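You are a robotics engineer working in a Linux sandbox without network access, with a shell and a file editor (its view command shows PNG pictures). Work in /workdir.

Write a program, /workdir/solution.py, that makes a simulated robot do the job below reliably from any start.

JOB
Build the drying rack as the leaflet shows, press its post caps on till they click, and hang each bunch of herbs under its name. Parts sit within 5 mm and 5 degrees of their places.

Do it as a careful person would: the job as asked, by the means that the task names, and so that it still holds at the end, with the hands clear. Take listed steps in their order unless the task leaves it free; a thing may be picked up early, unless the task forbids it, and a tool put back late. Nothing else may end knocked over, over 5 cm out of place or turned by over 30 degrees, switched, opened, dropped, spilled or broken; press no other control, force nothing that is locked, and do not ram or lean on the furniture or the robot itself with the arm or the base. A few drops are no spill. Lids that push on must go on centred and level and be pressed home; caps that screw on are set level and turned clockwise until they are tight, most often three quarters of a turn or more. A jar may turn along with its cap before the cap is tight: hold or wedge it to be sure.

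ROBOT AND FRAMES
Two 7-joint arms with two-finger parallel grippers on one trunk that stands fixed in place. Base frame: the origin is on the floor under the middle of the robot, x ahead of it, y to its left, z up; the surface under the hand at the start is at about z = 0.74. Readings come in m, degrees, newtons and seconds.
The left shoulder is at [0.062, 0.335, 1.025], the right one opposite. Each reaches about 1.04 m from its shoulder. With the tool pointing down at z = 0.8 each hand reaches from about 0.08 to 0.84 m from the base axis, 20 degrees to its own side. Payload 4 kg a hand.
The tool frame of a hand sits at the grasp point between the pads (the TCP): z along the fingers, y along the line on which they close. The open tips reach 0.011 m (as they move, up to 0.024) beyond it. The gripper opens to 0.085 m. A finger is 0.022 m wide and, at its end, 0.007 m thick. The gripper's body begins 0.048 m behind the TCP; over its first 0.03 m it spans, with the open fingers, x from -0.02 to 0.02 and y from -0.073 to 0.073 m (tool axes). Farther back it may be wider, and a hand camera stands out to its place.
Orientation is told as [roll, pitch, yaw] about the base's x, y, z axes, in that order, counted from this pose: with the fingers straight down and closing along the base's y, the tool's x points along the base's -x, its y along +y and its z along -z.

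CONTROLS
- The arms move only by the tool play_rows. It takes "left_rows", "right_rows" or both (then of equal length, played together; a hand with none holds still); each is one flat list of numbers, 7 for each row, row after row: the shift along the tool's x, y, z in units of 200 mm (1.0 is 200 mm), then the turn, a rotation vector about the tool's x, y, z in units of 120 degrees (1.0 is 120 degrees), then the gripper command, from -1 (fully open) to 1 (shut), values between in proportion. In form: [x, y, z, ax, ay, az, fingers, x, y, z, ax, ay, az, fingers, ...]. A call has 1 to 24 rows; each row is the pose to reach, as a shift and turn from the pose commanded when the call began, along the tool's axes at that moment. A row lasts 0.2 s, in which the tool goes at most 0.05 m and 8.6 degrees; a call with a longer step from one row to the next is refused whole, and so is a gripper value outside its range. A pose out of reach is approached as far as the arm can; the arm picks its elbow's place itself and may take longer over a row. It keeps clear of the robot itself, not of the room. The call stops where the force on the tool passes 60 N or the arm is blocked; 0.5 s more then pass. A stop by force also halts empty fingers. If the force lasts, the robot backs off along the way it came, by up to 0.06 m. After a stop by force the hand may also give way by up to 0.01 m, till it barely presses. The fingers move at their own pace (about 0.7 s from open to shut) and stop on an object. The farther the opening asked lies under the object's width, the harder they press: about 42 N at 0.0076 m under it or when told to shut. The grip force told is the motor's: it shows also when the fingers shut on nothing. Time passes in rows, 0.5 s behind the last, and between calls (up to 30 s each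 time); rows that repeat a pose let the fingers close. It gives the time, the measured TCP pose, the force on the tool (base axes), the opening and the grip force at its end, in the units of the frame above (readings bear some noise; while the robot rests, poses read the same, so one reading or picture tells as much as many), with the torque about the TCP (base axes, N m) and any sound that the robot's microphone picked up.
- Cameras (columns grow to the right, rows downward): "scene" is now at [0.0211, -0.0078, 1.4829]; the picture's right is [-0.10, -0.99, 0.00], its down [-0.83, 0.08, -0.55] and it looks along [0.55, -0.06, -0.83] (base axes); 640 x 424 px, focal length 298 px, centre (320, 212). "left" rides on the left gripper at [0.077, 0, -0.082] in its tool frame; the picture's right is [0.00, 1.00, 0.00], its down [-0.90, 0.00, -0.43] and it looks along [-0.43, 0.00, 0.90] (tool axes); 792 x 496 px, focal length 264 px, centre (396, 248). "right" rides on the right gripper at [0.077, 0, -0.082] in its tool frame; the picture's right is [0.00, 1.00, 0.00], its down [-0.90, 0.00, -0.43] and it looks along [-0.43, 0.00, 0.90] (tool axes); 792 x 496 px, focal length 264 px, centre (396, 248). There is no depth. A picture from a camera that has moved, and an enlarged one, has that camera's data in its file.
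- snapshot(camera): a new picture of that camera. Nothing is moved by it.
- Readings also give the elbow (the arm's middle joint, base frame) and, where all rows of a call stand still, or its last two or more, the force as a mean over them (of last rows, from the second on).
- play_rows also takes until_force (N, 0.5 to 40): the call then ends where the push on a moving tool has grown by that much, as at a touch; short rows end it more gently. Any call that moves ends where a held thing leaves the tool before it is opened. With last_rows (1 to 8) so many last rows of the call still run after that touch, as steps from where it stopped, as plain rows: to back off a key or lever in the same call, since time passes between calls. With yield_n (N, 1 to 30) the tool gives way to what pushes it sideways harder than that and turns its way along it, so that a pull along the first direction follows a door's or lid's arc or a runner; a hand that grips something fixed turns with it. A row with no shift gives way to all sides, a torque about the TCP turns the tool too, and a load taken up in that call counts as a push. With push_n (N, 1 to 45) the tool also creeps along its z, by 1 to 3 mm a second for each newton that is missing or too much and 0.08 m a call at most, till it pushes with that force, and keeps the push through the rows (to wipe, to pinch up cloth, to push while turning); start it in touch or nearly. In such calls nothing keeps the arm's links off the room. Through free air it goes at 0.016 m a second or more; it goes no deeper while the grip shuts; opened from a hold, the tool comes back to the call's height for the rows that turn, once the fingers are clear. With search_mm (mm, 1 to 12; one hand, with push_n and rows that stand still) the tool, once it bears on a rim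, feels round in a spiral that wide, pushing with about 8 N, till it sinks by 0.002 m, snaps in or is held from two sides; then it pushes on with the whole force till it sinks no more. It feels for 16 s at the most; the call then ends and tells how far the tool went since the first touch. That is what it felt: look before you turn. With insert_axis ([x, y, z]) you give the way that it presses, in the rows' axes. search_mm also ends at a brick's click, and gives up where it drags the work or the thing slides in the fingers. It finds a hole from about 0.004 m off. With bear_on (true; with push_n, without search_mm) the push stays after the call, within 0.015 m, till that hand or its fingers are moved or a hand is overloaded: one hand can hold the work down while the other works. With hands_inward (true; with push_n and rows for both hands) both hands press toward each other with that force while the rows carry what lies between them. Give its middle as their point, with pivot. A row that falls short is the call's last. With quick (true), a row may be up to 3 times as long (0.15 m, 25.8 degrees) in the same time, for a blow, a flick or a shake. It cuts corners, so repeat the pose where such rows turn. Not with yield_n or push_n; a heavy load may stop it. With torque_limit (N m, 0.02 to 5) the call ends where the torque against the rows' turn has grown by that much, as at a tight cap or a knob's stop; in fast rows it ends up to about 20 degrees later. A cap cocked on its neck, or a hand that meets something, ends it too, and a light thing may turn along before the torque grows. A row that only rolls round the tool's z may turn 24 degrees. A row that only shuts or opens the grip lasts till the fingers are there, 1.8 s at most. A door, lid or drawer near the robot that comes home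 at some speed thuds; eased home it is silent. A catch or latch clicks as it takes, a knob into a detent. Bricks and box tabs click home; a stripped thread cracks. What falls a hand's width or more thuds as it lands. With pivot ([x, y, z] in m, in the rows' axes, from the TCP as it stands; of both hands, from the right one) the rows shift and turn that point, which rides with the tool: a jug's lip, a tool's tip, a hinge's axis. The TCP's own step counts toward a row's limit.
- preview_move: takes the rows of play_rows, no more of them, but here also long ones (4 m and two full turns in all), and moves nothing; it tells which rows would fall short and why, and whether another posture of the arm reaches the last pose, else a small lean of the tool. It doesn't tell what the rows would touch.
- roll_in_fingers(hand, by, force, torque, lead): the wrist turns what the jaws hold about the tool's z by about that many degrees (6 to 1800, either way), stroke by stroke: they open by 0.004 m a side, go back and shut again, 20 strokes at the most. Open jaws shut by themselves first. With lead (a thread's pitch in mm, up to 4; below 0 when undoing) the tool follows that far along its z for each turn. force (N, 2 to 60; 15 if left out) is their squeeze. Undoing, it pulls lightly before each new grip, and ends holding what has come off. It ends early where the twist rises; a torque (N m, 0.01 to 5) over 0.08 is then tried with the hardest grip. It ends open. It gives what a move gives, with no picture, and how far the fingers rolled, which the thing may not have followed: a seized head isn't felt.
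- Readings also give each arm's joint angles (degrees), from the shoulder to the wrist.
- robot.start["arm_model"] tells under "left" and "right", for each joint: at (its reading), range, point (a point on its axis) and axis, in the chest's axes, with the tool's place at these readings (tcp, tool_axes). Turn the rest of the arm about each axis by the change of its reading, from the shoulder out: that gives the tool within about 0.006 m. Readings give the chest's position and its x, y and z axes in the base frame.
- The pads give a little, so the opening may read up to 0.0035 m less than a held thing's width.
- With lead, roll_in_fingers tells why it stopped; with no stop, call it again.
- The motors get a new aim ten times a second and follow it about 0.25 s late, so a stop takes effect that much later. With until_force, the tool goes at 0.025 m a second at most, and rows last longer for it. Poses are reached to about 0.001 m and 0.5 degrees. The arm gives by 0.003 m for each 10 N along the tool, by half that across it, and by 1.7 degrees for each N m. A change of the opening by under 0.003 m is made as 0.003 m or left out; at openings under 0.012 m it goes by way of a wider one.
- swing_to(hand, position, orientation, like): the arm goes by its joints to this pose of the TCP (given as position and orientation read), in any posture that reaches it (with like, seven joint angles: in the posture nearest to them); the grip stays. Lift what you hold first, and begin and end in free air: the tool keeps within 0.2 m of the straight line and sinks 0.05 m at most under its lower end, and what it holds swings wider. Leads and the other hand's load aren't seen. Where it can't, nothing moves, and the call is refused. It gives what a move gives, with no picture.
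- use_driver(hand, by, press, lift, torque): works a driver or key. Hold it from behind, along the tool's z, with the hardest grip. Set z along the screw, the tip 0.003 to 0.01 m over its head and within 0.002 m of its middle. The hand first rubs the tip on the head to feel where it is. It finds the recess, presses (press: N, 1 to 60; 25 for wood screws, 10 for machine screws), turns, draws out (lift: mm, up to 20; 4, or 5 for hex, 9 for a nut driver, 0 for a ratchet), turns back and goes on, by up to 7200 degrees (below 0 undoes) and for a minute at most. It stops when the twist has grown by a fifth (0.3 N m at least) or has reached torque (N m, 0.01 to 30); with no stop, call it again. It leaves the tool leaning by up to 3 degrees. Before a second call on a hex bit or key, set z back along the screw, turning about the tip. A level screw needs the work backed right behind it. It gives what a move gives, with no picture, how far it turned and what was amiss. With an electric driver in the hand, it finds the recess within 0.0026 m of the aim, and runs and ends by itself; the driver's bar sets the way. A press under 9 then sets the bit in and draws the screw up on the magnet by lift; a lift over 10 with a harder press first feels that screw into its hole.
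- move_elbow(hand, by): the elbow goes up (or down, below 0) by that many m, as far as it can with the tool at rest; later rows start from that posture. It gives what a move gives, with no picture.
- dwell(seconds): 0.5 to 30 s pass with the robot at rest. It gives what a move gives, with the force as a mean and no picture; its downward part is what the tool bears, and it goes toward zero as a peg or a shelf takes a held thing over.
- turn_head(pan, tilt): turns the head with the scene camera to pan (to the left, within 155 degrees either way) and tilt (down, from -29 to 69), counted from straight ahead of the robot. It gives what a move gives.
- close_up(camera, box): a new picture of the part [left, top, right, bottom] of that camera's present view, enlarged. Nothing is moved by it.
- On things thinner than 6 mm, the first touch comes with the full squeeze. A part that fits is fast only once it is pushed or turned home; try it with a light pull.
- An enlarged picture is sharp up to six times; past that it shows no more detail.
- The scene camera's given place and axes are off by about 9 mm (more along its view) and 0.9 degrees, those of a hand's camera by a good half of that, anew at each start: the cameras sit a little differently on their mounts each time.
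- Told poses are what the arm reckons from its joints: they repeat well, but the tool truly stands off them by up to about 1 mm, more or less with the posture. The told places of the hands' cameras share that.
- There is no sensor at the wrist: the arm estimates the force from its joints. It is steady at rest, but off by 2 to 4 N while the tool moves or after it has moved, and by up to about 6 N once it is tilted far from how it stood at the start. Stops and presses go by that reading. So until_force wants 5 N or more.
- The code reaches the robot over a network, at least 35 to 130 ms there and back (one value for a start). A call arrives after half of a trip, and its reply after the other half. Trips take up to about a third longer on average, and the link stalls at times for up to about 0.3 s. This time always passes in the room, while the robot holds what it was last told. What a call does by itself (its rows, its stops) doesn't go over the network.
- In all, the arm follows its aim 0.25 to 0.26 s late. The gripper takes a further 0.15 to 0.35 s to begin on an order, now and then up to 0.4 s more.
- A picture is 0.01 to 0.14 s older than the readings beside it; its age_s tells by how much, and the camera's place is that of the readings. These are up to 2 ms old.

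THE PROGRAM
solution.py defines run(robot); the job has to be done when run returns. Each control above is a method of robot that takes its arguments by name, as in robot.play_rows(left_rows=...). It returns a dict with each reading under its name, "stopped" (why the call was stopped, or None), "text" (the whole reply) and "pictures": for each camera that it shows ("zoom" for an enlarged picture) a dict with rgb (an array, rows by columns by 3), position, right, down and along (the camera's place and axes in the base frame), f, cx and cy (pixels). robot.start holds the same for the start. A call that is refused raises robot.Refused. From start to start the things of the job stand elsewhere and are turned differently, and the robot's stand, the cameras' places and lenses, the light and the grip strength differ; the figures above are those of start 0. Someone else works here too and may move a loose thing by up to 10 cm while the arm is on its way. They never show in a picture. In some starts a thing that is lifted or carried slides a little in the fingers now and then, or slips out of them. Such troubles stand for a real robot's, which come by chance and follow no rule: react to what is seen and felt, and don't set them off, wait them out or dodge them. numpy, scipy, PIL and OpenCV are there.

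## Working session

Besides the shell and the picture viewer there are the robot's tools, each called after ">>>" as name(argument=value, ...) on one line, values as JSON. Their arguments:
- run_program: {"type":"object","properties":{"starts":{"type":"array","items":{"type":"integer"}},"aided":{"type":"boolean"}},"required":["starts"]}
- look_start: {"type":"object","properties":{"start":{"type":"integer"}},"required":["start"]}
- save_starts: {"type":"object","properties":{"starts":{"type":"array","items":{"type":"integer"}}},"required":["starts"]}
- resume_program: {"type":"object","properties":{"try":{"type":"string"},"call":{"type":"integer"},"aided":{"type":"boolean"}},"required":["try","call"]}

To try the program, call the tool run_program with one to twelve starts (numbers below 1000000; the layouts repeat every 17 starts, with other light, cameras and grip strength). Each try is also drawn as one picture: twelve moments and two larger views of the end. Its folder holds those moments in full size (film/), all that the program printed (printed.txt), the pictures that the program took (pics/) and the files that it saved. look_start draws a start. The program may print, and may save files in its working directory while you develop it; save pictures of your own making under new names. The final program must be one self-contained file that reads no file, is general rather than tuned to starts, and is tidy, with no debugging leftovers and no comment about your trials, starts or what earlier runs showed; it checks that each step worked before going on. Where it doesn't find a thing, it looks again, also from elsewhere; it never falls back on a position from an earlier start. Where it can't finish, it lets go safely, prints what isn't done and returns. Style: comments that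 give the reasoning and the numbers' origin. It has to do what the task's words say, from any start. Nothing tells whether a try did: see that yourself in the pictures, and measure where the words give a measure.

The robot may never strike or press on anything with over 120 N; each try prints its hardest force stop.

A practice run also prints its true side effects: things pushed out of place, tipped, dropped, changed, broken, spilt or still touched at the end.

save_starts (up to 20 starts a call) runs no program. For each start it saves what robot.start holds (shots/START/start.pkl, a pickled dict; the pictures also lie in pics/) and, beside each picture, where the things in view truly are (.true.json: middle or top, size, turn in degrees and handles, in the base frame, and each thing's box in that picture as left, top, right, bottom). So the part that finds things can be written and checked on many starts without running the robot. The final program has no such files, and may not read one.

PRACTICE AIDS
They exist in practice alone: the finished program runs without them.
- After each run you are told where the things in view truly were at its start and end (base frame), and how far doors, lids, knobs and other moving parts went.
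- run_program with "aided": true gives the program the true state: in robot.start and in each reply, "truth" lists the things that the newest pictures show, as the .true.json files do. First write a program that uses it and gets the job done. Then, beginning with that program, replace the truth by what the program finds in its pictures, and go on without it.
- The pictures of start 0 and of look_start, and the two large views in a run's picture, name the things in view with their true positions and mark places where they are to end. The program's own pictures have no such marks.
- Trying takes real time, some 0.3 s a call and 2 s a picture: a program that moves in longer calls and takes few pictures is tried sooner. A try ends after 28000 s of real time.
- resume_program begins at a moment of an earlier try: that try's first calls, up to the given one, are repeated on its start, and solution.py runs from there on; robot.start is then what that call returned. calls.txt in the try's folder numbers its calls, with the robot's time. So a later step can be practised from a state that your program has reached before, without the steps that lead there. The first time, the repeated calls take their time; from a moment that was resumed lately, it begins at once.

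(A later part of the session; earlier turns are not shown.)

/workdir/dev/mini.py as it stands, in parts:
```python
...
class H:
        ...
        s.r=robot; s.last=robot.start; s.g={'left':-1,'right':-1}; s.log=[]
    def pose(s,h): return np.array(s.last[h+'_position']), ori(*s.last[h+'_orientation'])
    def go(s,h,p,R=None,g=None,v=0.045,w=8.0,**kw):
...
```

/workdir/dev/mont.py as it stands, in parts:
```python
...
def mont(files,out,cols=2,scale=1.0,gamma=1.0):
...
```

View /workdir/pics/m.png

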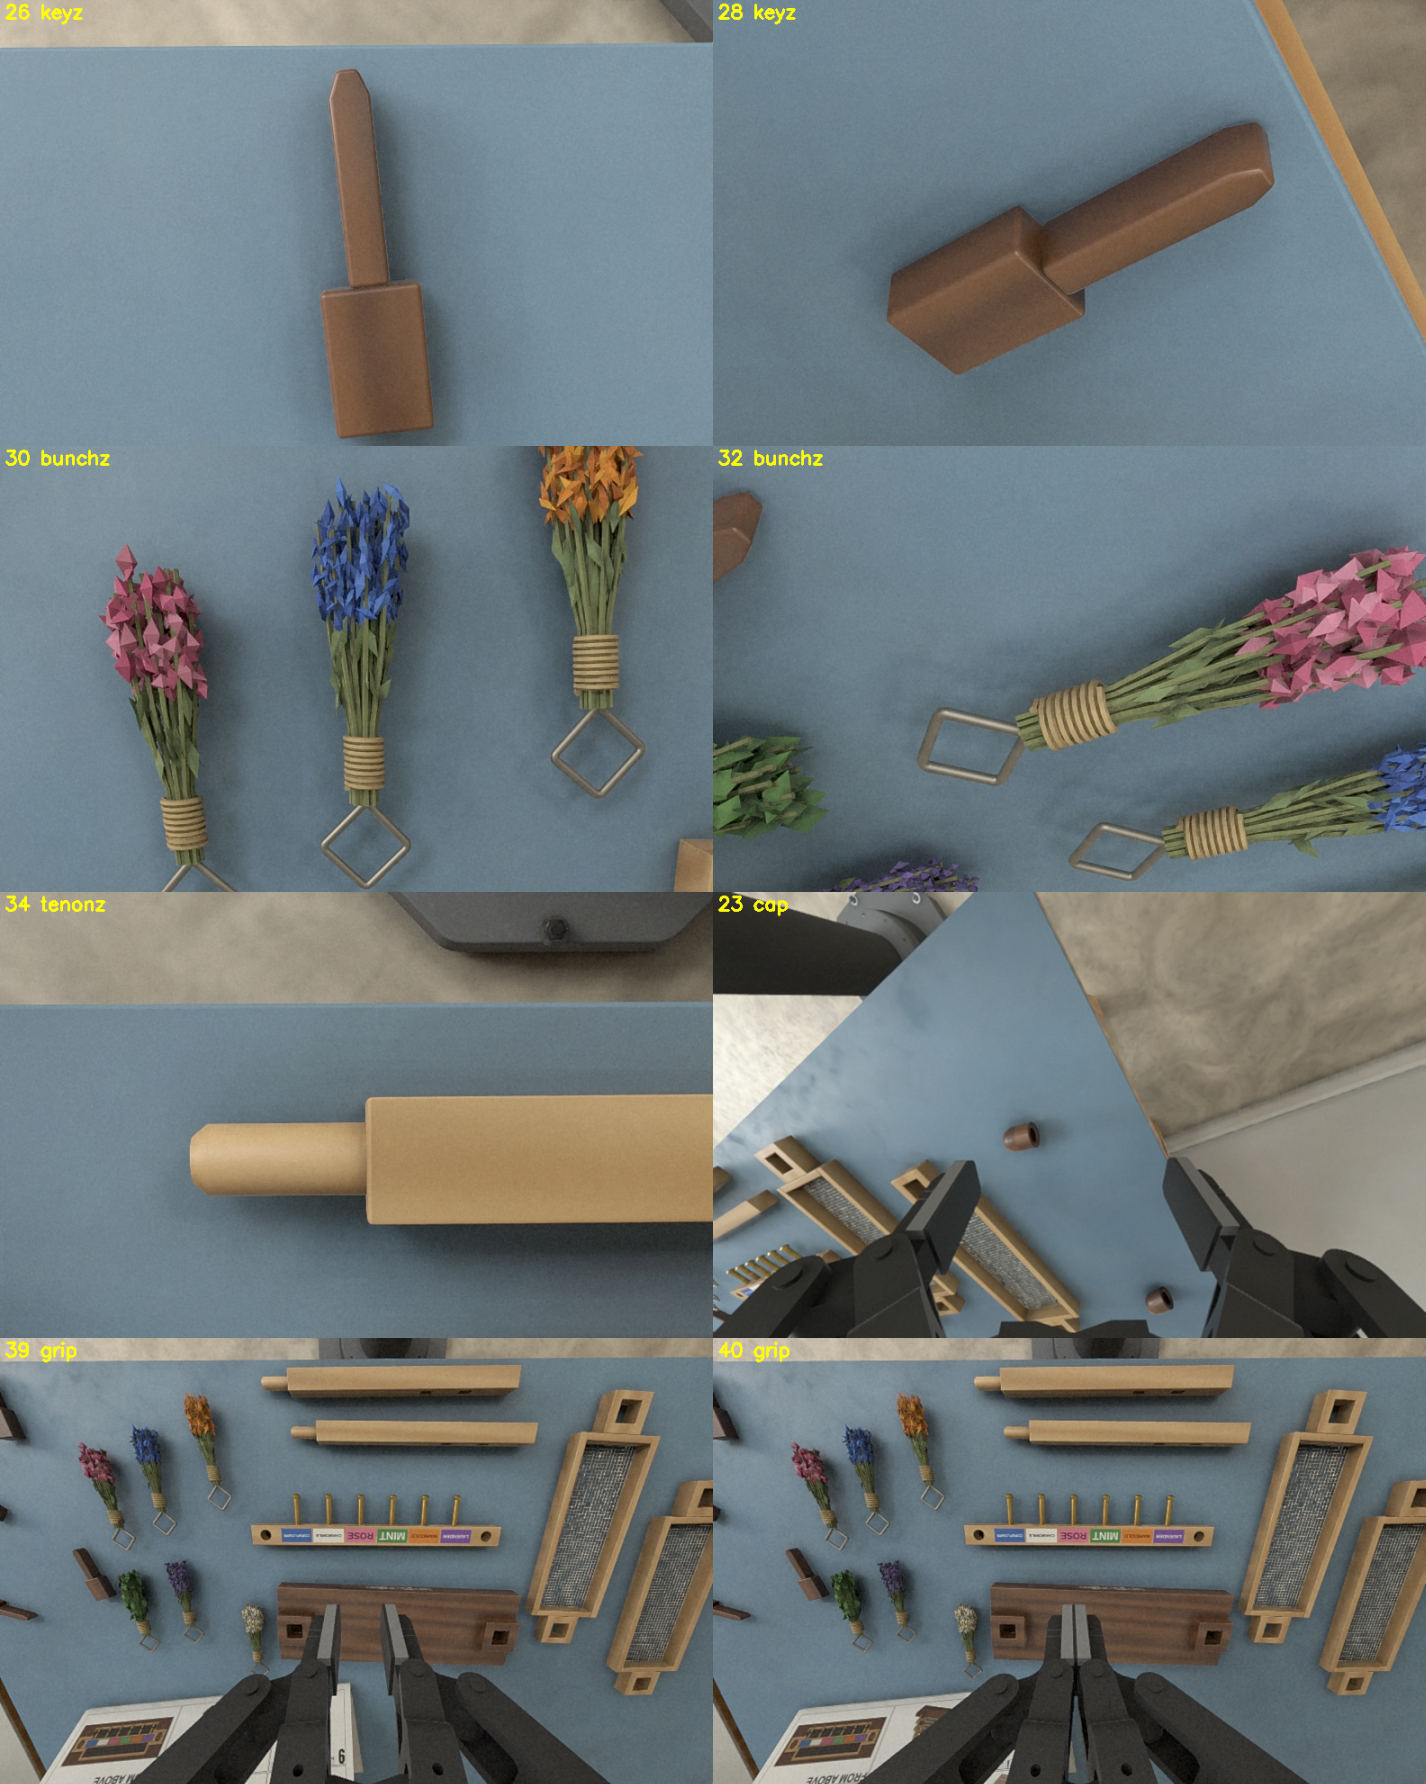

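```bash
mkdir -p /workdir/src; cd /workdir; cat > src/10_geom.py <<'EOF'
import itertools

import cv2
import numpy as np
from scipy.spatial.transform import Rotation

MM = 0.001
X, Y, Z = np.eye(3)


# ---------------------------------------------------------------- poses (4 x 4 matrices)

def pose(p=(0, 0, 0), R=np.eye(3)):
    T = np.eye(4)
    T[:3, :3], T[:3, 3] = R, p
    return T


def shift(x=0.0, y=0.0, z=0.0):
    return pose((x, y, z))


def turn(axis, degrees):
    return pose(R=Rotation.from_rotvec(np.radians(degrees) * np.asarray(axis, float)).as_matrix())


def inv(T):
    return pose(-T[:3, :3].T @ T[:3, 3], T[:3, :3].T)


def apply(T, points):
    return np.asarray(points, float) @ T[:3, :3].T + T[:3, 3]


def unit(v):
    v = np.asarray(v, float)
    return v / (np.linalg.norm(v, axis=-1, keepdims=True) + 1e-12)


def twist(x):
    """The pose of a shift x[:3] and a rotation vector x[3:] (radians)."""
    return pose(x[:3], Rotation.from_rotvec(x[3:]).as_matrix())


def untwist(T):
    return np.r_[T[:3, 3], Rotation.from_matrix(T[:3, :3]).as_rotvec()]


def apart(A, B):
    """Distance (m) and angle (degrees) between two poses."""
    x = untwist(inv(A) @ B)
    return np.linalg.norm(x[:3]), np.degrees(np.linalg.norm(x[3:]))


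def between(A, B, t):
    return A @ twist(t * untwist(inv(A) @ B))


def heading(v):
    return np.degrees(np.arctan2(v[1], v[0]))


def wrap(degrees):
    return (degrees + 180) % 360 - 180


def spread(mm, degrees):
    """Standard deviations of a pose's six freedoms, from mm and degrees (one or three each)."""
    return np.r_[np.ones(3) * mm * MM, np.radians(np.ones(3) * degrees)]


EOF
cat > src/20_shape.py <<'EOF'
# ---------------------------------------------------------------- shapes of the parts

class Shape:
    """What a camera sees of a part: straight edges, outlines of round rods, and the boxes
    that hide them. It is built in mm and kept in m."""

    BEVEL = 0.6 * MM  # the wood's edges are eased by about this radius

    def __init__(self):
        self.boxes, self.lines, self.rods = [], [], []

    def solid(self, lo, hi):
        self.boxes.append(np.sort(np.array([lo, hi], float), axis=0) * MM)

    def line(self, a, b, n1=(0, 0, 0), n2=(0, 0, 0)):
        """An edge from a to b; n1 and n2 are the normals of the faces that meet in it."""
        self.lines.append([np.array(a, float) * MM, np.array(b, float) * MM, n1, n2])

    def box_edges(self, lo, hi, without=(), sign=1):
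        """A box's edges, without those on the faces named as (axis, 0 for low or 1 for high)."""
        ends = np.sort(np.array([lo, hi], float), axis=0)
        for k in range(3):
            i, j = (k + 1) % 3, (k + 2) % 3
            for si, sj in itertools.product((0, 1), repeat=2):
                if (i, si) not in without and (j, sj) not in without:
                    a, b = ends.copy()
                    a[i] = b[i] = ends[si, i]
                    a[j] = b[j] = ends[sj, j]
                    self.line(a, b, sign * (2 * si - 1) * np.eye(3)[i], sign * (2 * sj - 1) * np.eye(3)[j])

    def box(self, lo, hi, without=()):
        self.solid(lo, hi)
        self.box_edges(lo, hi, without)

    def mouth(self, centre, u, v, normal):
        """The rim of a rectangular hole with the half sides u and v."""
        c, u, v = (np.array(w, float) for w in (centre, u, v))
        for a, b in ((u, v), (-u, v), (v, u), (-v, u)):
            self.line(c + a - b, c + a + b, normal, -unit(a))

    def collar(self, x, outer, hole, z0, z1, without=()):
        """A square block at x with an upright square hole."""
        o, h = outer / 2, hole / 2
        self.box_edges((x - o, -o, z0), (x + o, o, z1), without)
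        for s in (-1, 1):
            self.solid((x - o, s * h, z0), (x + o, s * o, z1))
            self.solid((x + s * h, -o, z0), (x + s * o, o, z1))
        self.mouth((x, 0, z1), h * X, h * Y, Z)

    def ring(self, centre, u, v, radius, pieces=16):
        t = np.linspace(0, 2 * np.pi, pieces + 1)[:, None]
        r = radius / np.cos(np.pi / pieces)  # the pieces touch the circle at their middles
        points = np.array(centre, float) + r * (np.cos(t) * u + np.sin(t) * v)
        for a, b in zip(points, points[1:]):
            self.line(a, b)

    def rod(self, a, b, radius, end_radius=None):
        self.rods.append(np.r_[a, b, radius, radius if end_radius is None else end_radius] * MM)

    def done(self):
        self.boxes = np.array(self.boxes).reshape(-1, 2, 3)
        self.lines = np.array(self.lines, float).reshape(-1, 4, 3)
        self.rods = np.array(self.rods).reshape(-1, 8)
        return self

    def edges(self, eye):
        """Both ends of every edge as seen from eye, in the part's frame."""
        a, b, n1, n2 = self.lines.transpose(1, 0, 2)
        # An eased edge shows where its rounding is grazed by the view, or else at its middle.
        across = unit(np.cross(b - a, eye - a))
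        across *= np.sign(np.sum(across * (n1 + n2), 1, keepdims=True))
        outline = np.sum(n1 * (eye - a), 1) * np.sum(n2 * (eye - a), 1) < 0
        inward = self.BEVEL * (np.where(outline[:, None], across, unit(n1 + n2)) - n1 - n2)
        p, q, rp, rq = self.rods[:, :3], self.rods[:, 3:6], self.rods[:, 6:7], self.rods[:, 7:]
        side = unit(np.cross(q - p, eye - p))
        return (np.vstack([a + inward, p + rp * side, p - rp * side]),
                np.vstack([b + inward, q + rq * side, q - rq * side]))


def hidden(boxes, points, eye, margin=0.0):
    """Which points lie behind one of the boxes (shrunk by margin), seen from eye."""
    if not len(boxes):
        return np.zeros(len(points), bool)
    ray = eye - points
    ray = np.where(np.abs(ray) < 1e-9, 1e-9, ray)[:, None]
    t0 = (boxes[None, :, 0] + margin - points[:, None]) / ray
    t1 = (boxes[None, :, 1] - margin - points[:, None]) / ray
    enter, leave = np.minimum(t0, t1).max(2), np.maximum(t0, t1).min(2)
    return ((enter < leave) & (leave > 0) & (enter < 1)).any(1)


EOF
cat > dev/models0.py <<'EOF'
D=dict(b_l=160,b_w=55,b_h=20,sx=135,b_blk=45,b_hole=21,b_top=34,
 p_w=10,p_sh=238,p_len=270,p_r=6,p_h1=55,p_h2=97,p_hw=4.5,p_hh=6.5,
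 s_l=114,s_w=45,s_bar=8,s_h=16,s_ear=42,s_hole=22,s_eh=14,s_ex=135,
 r_l=152,r_w=12,r_h=18,r_hole=6.7,r_hx=135,r_pitch=36,r_pz=9,r_pz2=9,r_pr=2.7,r_pl=43,lab_l=17,lab_w=8.5,
 k_w=10,k_hl=26,k_t=12,k_sw=4,k_sl=45,k_tap=6,k_tw=2)
def base_shape(d):
    s=Shape(); s.box((-d['b_l'],-d['b_w'],0),(d['b_l'],d['b_w'],d['b_h']))
    for x in (-d['sx'],d['sx']): s.collar(x,d['b_blk'],d['b_hole'],d['b_h'],d['b_top'],[(2,0)])
    return s.done()
def post_shape(d):
    s=Shape(); w=d['p_w']; s.box((-w,-w,0),(w,w,d['p_sh']))
    s.rod((0,0,d['p_sh']),(0,0,d['p_len']-3),d['p_r']); s.ring((0,0,d['p_len']),X,Y,d['p_r']-2.5,8)
    s.solid((-4,-4,d['p_sh']),(4,4,d['p_len']))
    for z in (d['p_h1'],d['p_h2']):
        for k in (-1,1): s.mouth((0,k*w,z),d['p_hw']*X,d['p_hh']*Z,k*Y)
    return s.done()
def screen_shape(d):
    s=Shape(); l,w,b,h=d['s_l'],d['s_w'],d['s_bar'],d['s_h']
    s.box_edges((-l,-w,0),(l,w,h)); s.mouth((0,0,h),(l-b)*X,(w-b)*Y,Z)
    for k in (-1,1):
        s.solid((-l,k*w,0),(l,k*(w-b),h)); s.solid((k*l,-w,0),(k*(l-b),w,h))
        s.collar(k*d['s_ex'],d['s_ear'],d['s_hole'],0,d['s_eh'],[(0,int(k<0))])
        s.mouth((k*d['s_ex'],0,0),d['s_hole']/2*X,d['s_hole']/2*Y,-Z)
    return s.done()
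def rail_shape(d):
    s=Shape(); s.box((-d['r_l'],-d['r_w'],0),(d['r_l'],d['r_w'],d['r_h']))
    for k in (-1,1): s.ring((k*d['r_hx'],0,d['r_h']),X,Y,d['r_hole'])
    for i in range(6):
        x=(i-2.5)*d['r_pitch']; s.rod((x,-d['r_w'],d['r_pz']),(x,-d['r_pl'],d['r_pz2']),d['r_pr'])
        c=np.array([x,0,d['r_h']+0.1])
        for a,b in ((X*d['lab_l'],Y*d['lab_w']),(-X*d['lab_l'],Y*d['lab_w']),(Y*d['lab_w'],X*d['lab_l']),(-Y*d['lab_w'],X*d['lab_l'])): s.line(c+a-b,c+a+b)
    return s.done()
def key_shape(d):
    s=Shape(); t=d['k_t']/2; s.box((-d['k_w'],-d['k_hl'],-t),(d['k_w'],0,t)); y=d['k_sl']-d['k_tap']
    s.box((-d['k_sw'],0,-t),(d['k_sw'],y,t),[(1,0),(1,1)]); s.solid((-d['k_tw'],y,-t),(d['k_tw'],d['k_sl'],t))
    for z in (-1,1):
        s.line((-d['k_tw'],d['k_sl'],z*t),(d['k_tw'],d['k_sl'],z*t),Y,z*Z)
        for k in (-1,1): s.line((k*d['k_sw'],y,z*t),(k*d['k_tw'],d['k_sl'],z*t),k*X,z*Z)
    for k in (-1,1): s.line((k*d['k_tw'],d['k_sl'],-t),(k*d['k_tw'],d['k_sl'],t))
    return s.done()
EOF
cat > src/30_fit.py <<'EOF'
# ---------------------------------------------------------------- pictures and edge fitting

class View:
    """A picture with its camera. mount corrects the told place of a hand's camera; tool and
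    opening are those of the hand that carries it."""

    def __init__(self, picture, mount=np.eye(4), tool=None, opening=0.0):
        axes = np.array([picture["right"], picture["down"], picture["along"]]).T
        self.told = pose(picture["position"], Rotation.from_matrix(axes).as_matrix())
        self.T = self.told @ mount
        self.f, self.centre = picture["f"], np.array([picture["cx"], picture["cy"]]) - 0.5
        self.rgb = np.asarray(picture["rgb"])
        self.size = np.array(self.rgb.shape[1::-1])
        self.tool, self.opening = tool, opening
        # In logarithms an edge is as strong in the shade as in the sun. The channels are
        # brightness, warmth (red over blue) and green.
        r, g, b = np.log(cv2.GaussianBlur(self.rgb.astype(np.float32), (0, 0), 0.7) + 14).transpose(2, 0, 1)
        self.colour = np.dstack([(r + g + b) / 3, r - b, g - (r + b) / 2])

    @property
    def eye(self):
        return self.T[:3, 3]

    def project(self, points, T=None):
        """Pixels and depths of points, for the camera at T if given."""
        c = apply(inv(self.T if T is None else T), points)
        return self.f * c[..., :2] / np.maximum(c[..., 2:], 1e-3) + self.centre, c[..., 2]

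    def inside(self, points, border=3):
        uv, depth = self.project(points)
        return (depth > 0.03) & (uv > border).all(-1) & (uv < self.size - 1 - border).all(-1)

    def behind_fingers(self, points):
        if self.tool is None:
            return np.zeros(len(points), bool)
        to_tool = inv(self.tool)
        return hidden(finger_boxes(self.opening), apply(to_tool, points), apply(to_tool, self.eye))

    def at(self, image, uv):
        """Values of an image of this view at any array of pixels."""
        flat = uv.reshape(-1, 2).astype(np.float32)
        count = len(flat)
        flat = np.resize(flat, (count // 1000 + 1, 1000, 2))  # OpenCV limits a map's sides
        values = cv2.remap(image, flat, None, cv2.INTER_LINEAR, borderMode=cv2.BORDER_REPLICATE)
        return values.reshape(flat.size // 2, -1)[:count].reshape(uv.shape[:-1] + image.shape[2:])


def tip_reach(opening):
    """How far the finger tips stand beyond the TCP: they swing forward as they close, on
    links of 57 mm, from 11 mm when open to 24 mm."""
    return np.sqrt(0.057 ** 2 - (opening / 2 - 0.006) ** 2) - 0.0328


def finger_boxes(opening):
    """Pads, links and palm of a gripper as boxes in its tool frame."""
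    y, z = opening / 2, tip_reach(opening)
    boxes = [[(-0.038, -0.045, -0.16), (0.038, 0.045, -0.075)], [(-0.02, -0.045, -0.08), (0.02, 0.045, -0.048)]]
    for s in (-1, 1):
        boxes += [[(-0.0115, s * y, z - 0.038), (0.0115, s * (y + 0.008), z + 0.0005)],
                  [(-0.0145, s * (y + 0.001), z - 0.055), (0.0145, s * (y + 0.027), z - 0.036)],
                  [(-0.02, s * y * 0.5, -0.08), (0.02, s * (y * 0.6 + 0.048), z - 0.048)]]
    return np.sort(np.array(boxes), axis=1)


class Edges:
    """Short pieces of a shape's visible edges in one view, each with the picture's edge
    strength along a line across it, out to reach (m at the part) on either side."""

    STEPS = 41  # samples on each line

    def __init__(self, view, shape, T, reach, others=(), keep=None):
        self.view = view
        eye = apply(inv(T), view.eye)
        a, b = shape.edges(eye)
        # Pieces of about 10 pixels, but 2 to 8 mm: long enough to average the grain away.
        piece = np.clip(10 * np.linalg.norm((a + b) / 2 - eye, axis=1) / view.f, 2 * MM, 8 * MM)
        counts = np.maximum(1, np.linalg.norm(b - a, axis=1) // piece).astype(int)
        self.edge = np.repeat(np.arange(len(a)), counts)
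        self.part = np.concatenate([(np.arange(n) + 0.5) / n for n in counts])
        half = ((b - a) / counts[:, None] * 0.35)[self.edge]
        points = a[self.edge] + self.part[:, None] * (b - a)[self.edge]
        world = apply(T, points)
        seen = view.inside(world, 6) & ~view.behind_fingers(world)
        seen &= ~hidden(shape.boxes, points + 1.2 * MM * unit(eye - points), eye, 0.25 * MM)
        for other, place in others:
            back = inv(place)
            seen &= ~hidden(other.boxes, apply(back, world + 1.2 * MM * unit(view.eye - world)), apply(back, view.eye))
        if keep is not None:
            seen &= keep(points)
        uv, depth = view.project(world)
        along = view.project(apply(T, points + half))[0] - uv
        seen &= np.linalg.norm(along, axis=1) > 0.25 * view.f * np.linalg.norm(half, axis=1) / np.abs(depth)
        self.edge, self.part, self.points = self.edge[seen], self.part[seen], points[seen]
        self.uv, along = uv[seen], along[seen]
        self.normal = unit(along)[:, ::-1] * (1, -1)
        self.pixel = depth[seen] / view.f  # size of a pixel at each piece, m
        self.step = np.maximum(reach / self.pixel / (self.STEPS // 2), 0.25)  # pixels
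        self.strength = self.profiles(along) if seen.any() else np.zeros((0, self.STEPS))

    def profiles(self, along):
        offsets = np.arange(self.STEPS) - self.STEPS // 2
        line = self.uv[:, None] + (self.step[:, None] * offsets)[..., None] * self.normal[:, None]
        gap = (np.maximum(self.step, 1.0)[:, None] * self.normal)[:, None]
        change = sum(self.view.at(self.view.colour, line + t * along[:, None] + gap)
                     - self.view.at(self.view.colour, line + t * along[:, None] - gap)
                     for t in np.linspace(-1, 1, 5)) / 5
        return np.linalg.norm(change, axis=2)

    def offsets(self, T, camera=None, points=None):
        """Where the pieces fall on their lines (pixels) with the part at T."""
        uv = self.view.project(apply(T, self.points if points is None else points), camera)[0]
        return np.sum((uv - self.uv) * self.normal, axis=1)

    def nearest(self, offsets, width):
        """The edge that best suits each piece, as an offset, with a weight from 0 to 1. Strong
        edges count more, and those further off than width (m) less."""
        g = self.strength
        mid = g[:, 1:-1]
        peak = (mid > g[:, :-2]) & (mid >= g[:, 2:])
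        fine = 0.5 * (g[:, :-2] - g[:, 2:]) / np.minimum(g[:, :-2] - 2 * mid + g[:, 2:], -1e-6)
        place = (np.arange(1, self.STEPS - 1) - self.STEPS // 2 + np.clip(fine, -1, 1)) * self.step[:, None]
        width = np.maximum(width / self.pixel, 0.7)[:, None]
        worth = peak * mid ** 2 / (mid ** 2 + 0.12 ** 2) / (1 + ((place - offsets[:, None]) / width) ** 2) ** 2
        best = worth.argmax(1)[:, None]
        return np.take_along_axis(place, best, 1)[:, 0], np.take_along_axis(worth, best, 1)[:, 0]

    @property
    def noise(self):
        """Scatter of a measured edge in pixels: a third of a pixel, and 0.15 mm for its easing."""
        return np.hypot(0.35, 0.15 * MM / self.pixel)


def slopes(function, count):
    """Value and derivatives at zero of a function of so many small numbers."""
    value = function(np.zeros(count))
    return value, np.array([function(1e-5 * e) - value for e in np.eye(count)]).T / 1e-5


def best_offset(edges, J, sigma, rng):
    """Searches the range that sigma allows for the change of pose that lays most pieces on
    edges. Plain descent would settle on whichever edge happens to be next."""
    strength = np.vstack([e.strength for e in edges]).astype(np.float32)
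    strength = strength / (strength + 0.2)
    J = J / np.concatenate([e.step for e in edges])[:, None]
    rows = np.arange(len(J))
    best = np.zeros(len(sigma))
    for scale, blur in ((1.0, 2.0), (0.4, 1.3), (0.15, 0.8)):
        smooth = cv2.GaussianBlur(strength, (13, 1), blur, borderType=cv2.BORDER_CONSTANT)
        tries = best + np.vstack([0 * best, rng.normal(size=(1200, len(sigma))) * sigma * scale])
        index = np.clip(np.rint(tries @ J.T).astype(int) + Edges.STEPS // 2, 0, Edges.STEPS - 1)
        score = smooth[rows, index].mean(1) * (1 - 0.01 * np.sum((tries / sigma) ** 2, axis=1))
        best = tries[score.argmax()]
    return best


def fit(shape, T, views, sigma, others=(), keep=None, pivot=np.eye(4)):
    """The pose near T at which the shape's edges match the views, and the share of its edges
    that were found there. sigma tells how far off T may be, along and about the axes of pivot
    (a frame in the part)."""
    sigma = np.maximum(sigma, 1e-6)
    rng = np.random.default_rng(0)
    x = np.zeros(6)

    def placed(x):
        return T @ pivot @ twist(x) @ inv(pivot)

    size = np.abs(apply(inv(pivot), shape.edges(Z)[0])).max()
    wide = np.clip(2.5 * max(sigma[:3].max(), size * sigma[3:].max()), 2 * MM, 20 * MM)
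    weight = np.zeros(1)
    for stage, reach in enumerate((wide, max(wide / 3, 2 * MM), 1.5 * MM)):
        edges = [Edges(v, shape, placed(x), reach, others, keep) for v in views]
        if sum(len(e.uv) for e in edges) < 6:
            return T, 0.0
        noise = np.concatenate([e.noise for e in edges])
        splits = np.cumsum([len(e.uv) for e in edges])[:-1]
        J = slopes(lambda d: np.concatenate([e.offsets(placed(x + d)) for e in edges]), 6)[1]
        if stage == 0:
            x = x + best_offset(edges, J, sigma, rng)
        for width in np.geomspace(reach / 3, max(reach / 8, 0.35 * MM), 5):
            now = np.concatenate([e.offsets(placed(x)) for e in edges])
            found, weight = np.hstack([e.nearest(o, width) for e, o in zip(edges, np.split(now, splits))])
            # Neighbouring pieces share their errors, so four count as one against the prior.
            w = weight / noise ** 2 / 4
            x = x + np.linalg.solve(J.T * w @ J + np.diag(sigma ** -2), J.T @ (w * (found - now)) - x / sigma ** 2)
    return placed(x), float(np.mean(weight > 0.25))


EOF
cat > dev/ba.py <<'EOF'
import pickle,sys
for f in ('src/10_geom.py','src/20_shape.py','src/30_fit.py','dev/models0.py'): exec(open('/workdir/'+f).read())
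sys.path.insert(0,'/workdir/dev'); from mont import mont
from scipy.optimize import least_squares
R0=np.diag([-1.,1,-1])
def toolof(r,h): return pose(r[h+'_position'],Rotation.from_euler('xyz',r[h+'_orientation'],degrees=True).as_matrix()@R0)
L=pickle.load(open('/workdir/runs/004_start3/log.pkl','rb'))
def view(i,m=np.eye(4)):
    l=L[i]; return View(l['pic'],m,toolof(l['read'],l['cam']),l['read'][l['cam']+'_width'])
def flat(x,y,yaw,z=0.74): return shift(x,y,z)@turn(Z,yaw)
lie=lambda x,y,yaw: flat(x,y,yaw,0.75)@turn(Y,-90)@shift(0,0,-0.135)
parts=[('base',base_shape,flat(.664,-.047,-93)),('post',post_shape,lie(.371,-.065,90)),('post',post_shape,lie(.421,-.037,89)),
('screen',screen_shape,flat(.537,.189,-3)),('screen',screen_shape,flat(.629,.324,1)),('rail',rail_shape,flat(.517,-.076,-91)@shift(0,.0185,0)),
('key',key_shape,flat(.387,-.496,96,.746)@shift(0,-.0095,0))]
def draw(v,items):
    im=cv2.resize(v.rgb[:,:,::-1],None,fx=1,fy=1).copy()
    for s,T in items:
        e=Edges(v,s,T,1.5*MM)
        if not len(e.uv): continue
        p,w=e.nearest(0*e.step,0.35*MM)
        for uv,ww in zip(e.uv,w): cv2.circle(im,tuple(int(round(c*16)) for c in uv),16,(0,255,0) if ww>.25 else (0,0,255),-1,cv2.LINE_AA,4)
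    return im
if __name__=='__main__':
    print((inv(view(0).tool)@view(0).told).round(4)); print((inv(view(2).tool)@view(2).told).round(4)); print((inv(view(37).tool)@view(37).told).round(4))
    ims=[]
    for i in (0,2,4,6,35,37):
        v=view(i); items=[]
        for n,f,T in parts:
            s=f(D); T2,q=fit(s,T,[v],spread((4,4,4),(.5,.5,1)))
            print(i,n,round(q,2),((T2-T)[:3,3]*1000).round(1)); items.append((s,T2))
        ims.append(draw(v,items))
    mont(ims[:4],'/workdir/pics/m.png',2,1)
EOF
time python3 dev/ba.py
```

```text
[[ 1.200e-03 -9.032e-01 -4.292e-01  7.710e-02]
 [ 1.000e+00  8.000e-04  1.100e-03  5.000e-04]
 [-7.000e-04 -4.292e-01  9.032e-01 -8.100e-02]
 [ 0.000e+00  0.000e+00  0.000e+00  1.000e+00]]
[[ 1.900e-03 -9.024e-01 -4.309e-01  7.640e-02]
 [ 1.000e+00  1.300e-03  1.600e-03  4.000e-04]
 [-9.000e-04 -4.309e-01  9.024e-01 -8.140e-02]
 [ 0.000e+00  0.000e+00  0.000e+00  1.000e+00]]
[[ 5.000e-04 -9.030e-01 -4.297e-01  7.670e-02]
 [ 1.000e+00  7.000e-04 -4.000e-04  3.000e-04]
 [ 7.000e-04 -4.297e-01  9.030e-01 -8.180e-02]
 [ 0.000e+00  0.000e+00  0.000e+00  1.000e+00]]
0 base 0.66 [-5.5  3.4  4.4]
0 post 0.63 [-7.3 -1.5  9.3]
0 post 0.7 [-7.3 -0.8  8.7]
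0 screen 0.59 [-0.8  0.6  7.8]
0 screen 0.53 [-2.4  5.8  3.7]
0 rail 0.54 [-5.1  2.5  9.2]
0 key 0.0 [0. 0. 0.]
2 base 0.64 [-2.9 -2.2  5.9]
2 post 0.61 [-6.7 -4.8  3.1]
2 post 0.62 [-5.1 -4.7  5. ]
2 screen 0.6 [-6.4 -3.1  5.7]
2 screen 0.73 [-6.8  1.2  2.6]
2 rail 0.49 [-2.4 -2.8  8. ]
2 key 0.0 [0. 0. 0.]
4 base 0.73 [ 3.9 -1.5  4.6]
4 post 0.72 [ 1.8 -3.2  7.5]
4 post 0.68 [ 2.9 -4.5 11.1]
4 screen 0.59 [-1.  -3.6  5.5]
4 screen 0.58 [-2.8 -0.5  3.9]
4 rail 0.56 [ 3.5 -3.3  8.5]
4 key 0.0 [0. 0. 0.]
6 base 0.66 [ 1.  -3.5  1.3]
6 post 0.73 [0.3 2.4 4.9]
6 post 0.75 [ 2.1 -5.5 10.7]
6 screen 0.59 [-3.2 -5.4  0.3]
6 screen 0.79 [-4.6 -1.7 -0.3]
6 rail 0.54 [-0.2 -7.2  3.2]
6 key 0.0 [0. 0. 0.]
35 base 0.58 [ 4.9 -0.2  0.2]
35 post 0.88 [ 5.8 -3.6  8.1]
35 post 0.96 [ 5.1 -4.7 10. ]
35 screen 0.78 [ 3.4  0.1 -0.4]
35 screen 0.0 [0. 0. 0.]
35 rail 0.72 [ 5.4 -0.9  2.7]
35 key 0.53 [ 8.  -4.3  2.5]
37 base 0.76 [6.4 2.3 0.3]
37 post 0.84 [ 6.6 -1.7  5.8]
37 post 0.85 [ 6.5 -2.2  5.9]
37 screen 0.56 [5.3 2.4 0.4]
37 screen 0.58 [ 4.4  5.2 -1.5]
37 rail 0.62 [6.7 2.6 2.5]
37 key 0.82 [ 8.4 -3.1  1.6]
real	0m1.447s
user	0m2.029s
sys	0m0.260s
```

View /workdir/pics/m.png

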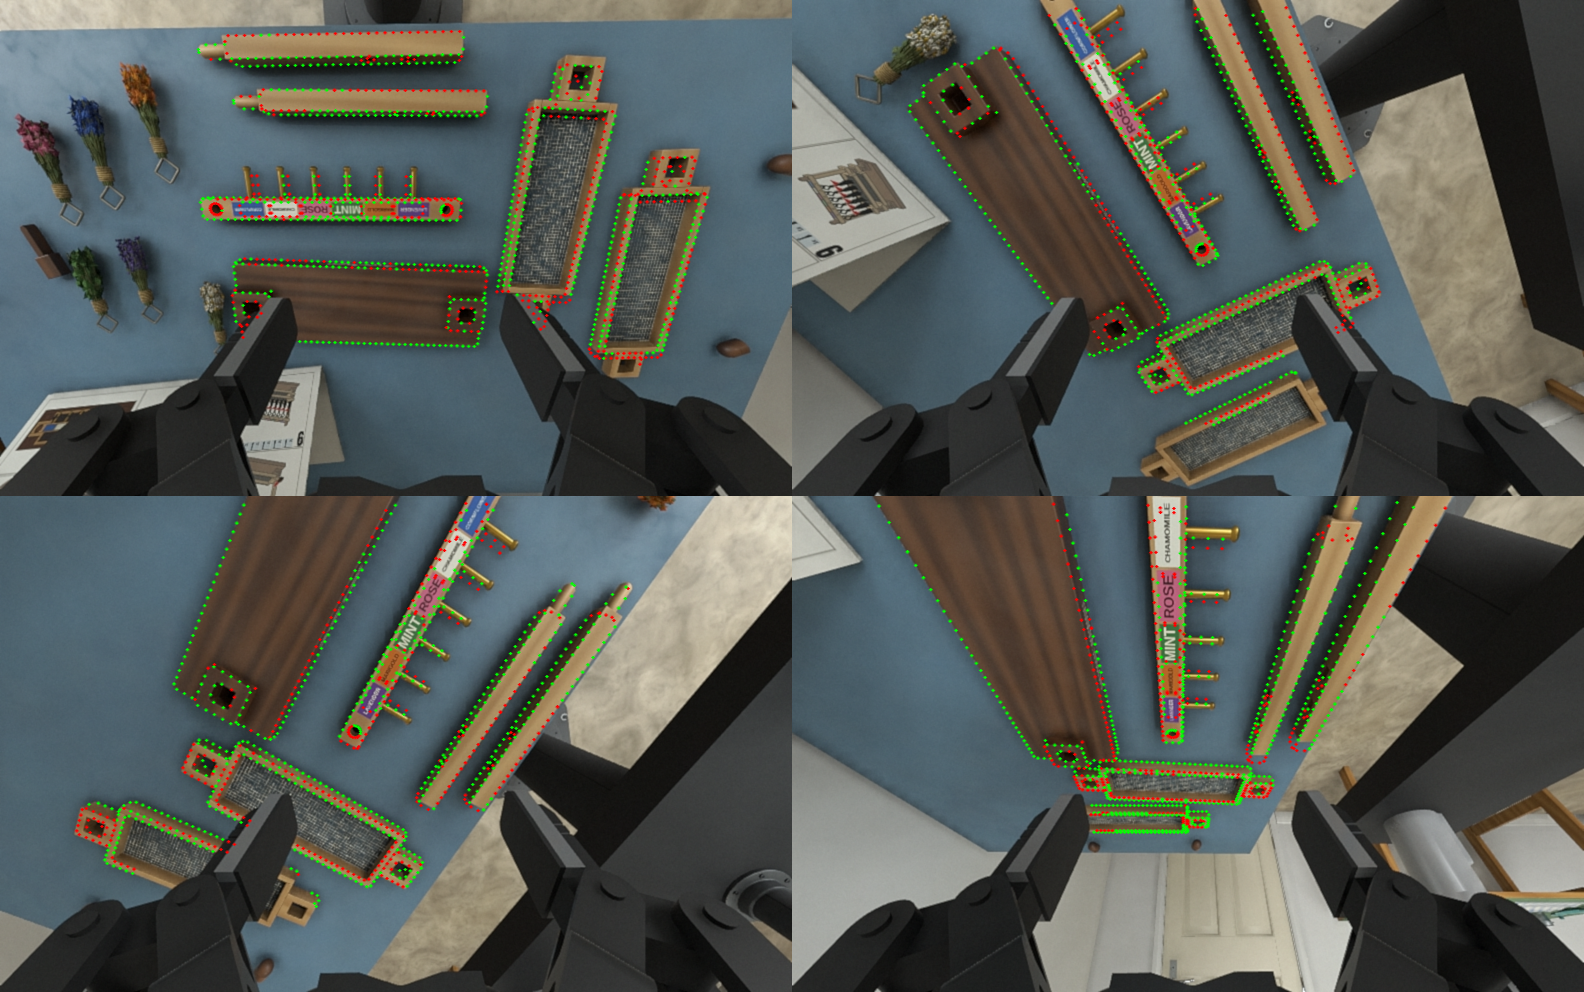

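```bash
cd /workdir; cat > dev/ba2.py <<'EOF'
exec(open('/workdir/dev/ba.py').read().split("if __name__")[0])
D.update(r_pitch=38,lab_l=18,s_l=112,s_ex=134,sx=134,r_hx=134,s_ear=44,b_blk=48,p_sh=240,p_h1=48,p_h2=86)
idx=[1,3,5,7,9,11,13,15,16,18,20,26,28,34,36,38,37,39,8,14,17]
V=[view(i) for i in idx]; hands=[0 if L[i]['cam']=='left' else 1 for i in idx]
grp=sorted(set(tuple(L[i]['read'][L[i]['cam']+'_position']) for i in idx)); G=[grp.index(tuple(L[i]['read'][L[i]['cam']+'_position'])) for i in idx]
fixed=['b_l','b_w','b_top','p_w','p_len','s_w','s_h','r_l','r_h','k_w','k_t']
keys=[k for k in D if k not in fixed]; nk=len(keys); npart=len(parts)
def unpack(x):
    d=dict(D); d.update({k:D[k]+v*1000 for k,v in zip(keys,x)})
    m=[twist(x[nk:nk+6]),twist(x[nk+6:nk+12])]
    o=nk+12
    Ts=[]
    for j,(n,f,T) in enumerate(parts):
        a=x[o+3*j:o+3*j+3]; c=T[:3,3]; Ts.append(shift(a[0],a[1],0)@pose(c)@turn(Z,np.degrees(a[2]))@pose(-c)@T)
    o+=3*npart
    cams=[]
    for v,h,g in zip(V,hands,G):
        cams.append(v.told@m[h]@twist(x[o+6*g:o+6*g+6]))
    sh={}
    for n,f,T in parts:
        if n not in sh: sh[n]=f(d)
    return d,m,Ts,cams,sh
sig=np.r_[np.ones(nk)*3e-3,spread(5,.6),spread(5,.6),np.tile([2e-3,2e-3,.02],npart),np.tile(spread(.5,.06),len(grp))]
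x=np.zeros(len(sig))
# start the mounts from single-view fits of the base
for h,ii in ((0,(1,3,5,7)),(1,(36,38))):
    a=[]
    for i in ii:
        v=view(i); T=parts[0][2]; T2,q=fit(base_shape(D),T,[v],spread((4,4,4),(.3,.3,1)))
        a.append(v.T[:3,:3].T@(T-T2)[:3,3])
    x[nk+6*h:nk+6*h+3]=np.mean(a,0)
for it,(reach,width) in enumerate([(6,2.5),(6,2),(5,1.5),(4,1.2),(3,.8),(2,.6),(1.5,.4),(1.5,.35),(1.2,.3)]):
    d,m,Ts,cams,sh=unpack(x)
    E=[]
    for vi,v in enumerate(V):
        v.T=cams[vi]
        for j,(n,f,T) in enumerate(parts):
            e=Edges(v,sh[n],Ts[j],reach*MM,[(sh[parts[k][0]],Ts[k]) for k in range(npart) if k!=j])
            if len(e.uv)>3: E.append((vi,j,e))
    def res(dx):
        d,m,Ts,cams,sh=unpack(x+dx); out=[]
        for vi,j,e in E:
            a,b=sh[parts[j][0]].edges(apply(inv(Ts[j]),cams[vi][:3,3]))
            out.append(e.offsets(Ts[j],cams[vi],a[e.edge]+e.part[:,None]*(b-a)[e.edge]))
        return np.concatenate(out)
    r0,J=slopes(res,len(x)); dx=0*x; sp=np.cumsum([len(e.uv) for _,_,e in E])[:-1]
    noise=np.concatenate([e.noise for _,_,e in E]); px=np.concatenate([e.pixel for _,_,e in E])
    for k in range(4):
        now=r0+J@dx
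        fo,w0=np.hstack([e.nearest(o,width*MM) for (_,_,e),o in zip(E,np.split(now,sp))]); w=w0/noise**2/4
        dx+=np.linalg.solve(J.T*w@J+np.diag(sig**-2),J.T@(w*(fo-now))-(x+dx)/sig**2)
    x+=dx; print(it,len(w),np.mean(w0>.25),np.sqrt(np.average((fo-now)**2,weights=w0)))
d,m,Ts,cams,sh=unpack(x)
print({k:round(float(v),2) for k,v in d.items()})
for h in (0,1): print((x[nk+6*h:nk+6*h+3]*1000).round(2),np.degrees(x[nk+6*h+3:nk+6*h+6]).round(2))
o=nk+12+3*npart
for g in range(len(grp)): print([idx[k] for k in range(len(idx)) if G[k]==g],(x[o+6*g:o+6*g+3]*1000).round(2),np.degrees(x[o+6*g+3:o+6*g+6]).round(2))
pickle.dump((d,m,Ts,dict(zip(idx,cams))),open('/workdir/dev/ba.pkl','wb'))
ims=[]
for i in (9,11,15,18,28,34):
    v=V[idx.index(i)]; v.T=cams[idx.index(i)]; ims.append(draw(v,[(sh[p[0]],T) for p,T in zip(parts,Ts)]))
mont(ims,'/workdir/pics/m.png',2,1)
EOF
time python3 dev/ba2.py
```

```text
0 11329 0.9458028069556007 1.5764239477897528
1 11470 0.9704446381865737 1.0132321649163003
2 11477 0.9611396706456391 0.8420838956304777
3 11440 0.9575174825174825 0.6461123107536989
4 11463 0.9024688127017361 0.5708699908943524
5 11472 0.8551255230125523 0.5155023069600415
6 11471 0.8109144799930259 0.42882734555101587
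7 11474 0.8032072511765731 0.4119715554546158
8 11475 0.7936383442265795 0.3927169315655578
{'b_l': 160.0, 'b_w': 55.0, 'b_h': 18.41, 'sx': 134.27, 'b_blk': 43.5, 'b_hole': 20.29, 'b_top': 34.0, 'p_w': 10.0, 'p_sh': 240.48, 'p_len': 270.0, 'p_r': 6.07, 'p_h1': 52.47, 'p_h2': 81.97, 'p_hw': 9.83, 'p_hh': 5.73, 's_l': 112.98, 's_w': 45.0, 's_bar': 8.45, 's_h': 16.0, 's_ear': 42.03, 's_hole': 22.18, 's_eh': 15.85, 's_ex': 133.85, 'r_l': 152.0, 'r_w': 12.21, 'r_h': 18.0, 'r_hole': 6.24, 'r_hx': 134.83, 'r_pitch': 38.97, 'r_pz': 9.18, 'r_pz2': 9.12, 'r_pr': 2.87, 'r_pl': 43.0, 'lab_l': 18.39, 'lab_w': 8.37, 'k_w': 10.0, 'k_hl': 29.36, 'k_t': 12.0, 'k_sw': 3.81, 'k_sl': 41.34, 'k_tap': 4.65, 'k_tw': 1.35}
[-0.23  2.53  8.69] [-0.25 -0.23  0.87]
[-1.95 -6.64  0.84] [0.03 0.16 0.4 ]
[15, 16, 14] [-0.04  0.43  0.38] [-0.04  0.01 -0.01]
[28] [-0.2   0.35 -0.63] [-0.01 -0.01 -0.  ]
[34] [0.16 0.01 0.34] [-0.   -0.   -0.01]
[26] [ 0.23  0.29 -0.07] [-0.01  0.01  0.  ]
[18, 17] [-0.39 -0.23 -0.4 ] [0.05 0.02 0.01]
[13] [ 0.09 -0.21 -0.15] [-0.01 -0.   -0.04]
[36] [-0.04 -0.13  0.16] [0.03 0.02 0.  ]
[5] [-0.1  -0.32 -0.1 ] [-0.04  0.02  0.02]
[7] [-0.34 -0.05  0.15] [-0.05 -0.   -0.01]
[20] [-0.07  0.63  0.02] [ 0.01 -0.03  0.04]
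[3] [0.21 0.06 0.24] [-0.01 -0.02 -0.  ]
[1] [0.23 0.11 0.2 ] [ 0.   -0.01  0.01]
[39] [ 0.   -0.34  0.12] [-0.01 -0.02  0.  ]
[38, 37] [-0.17 -0.24  0.09] [0.02 0.   0.01]
[11] [ 0.2  -0.12 -0.25] [ 0.04  0.02 -0.01]
[9, 8] [ 0.19 -0.27 -0.  ] [ 0.05 -0.01  0.  ]
real	0m22.659s
user	0m24.210s
sys	0m0.228s
```

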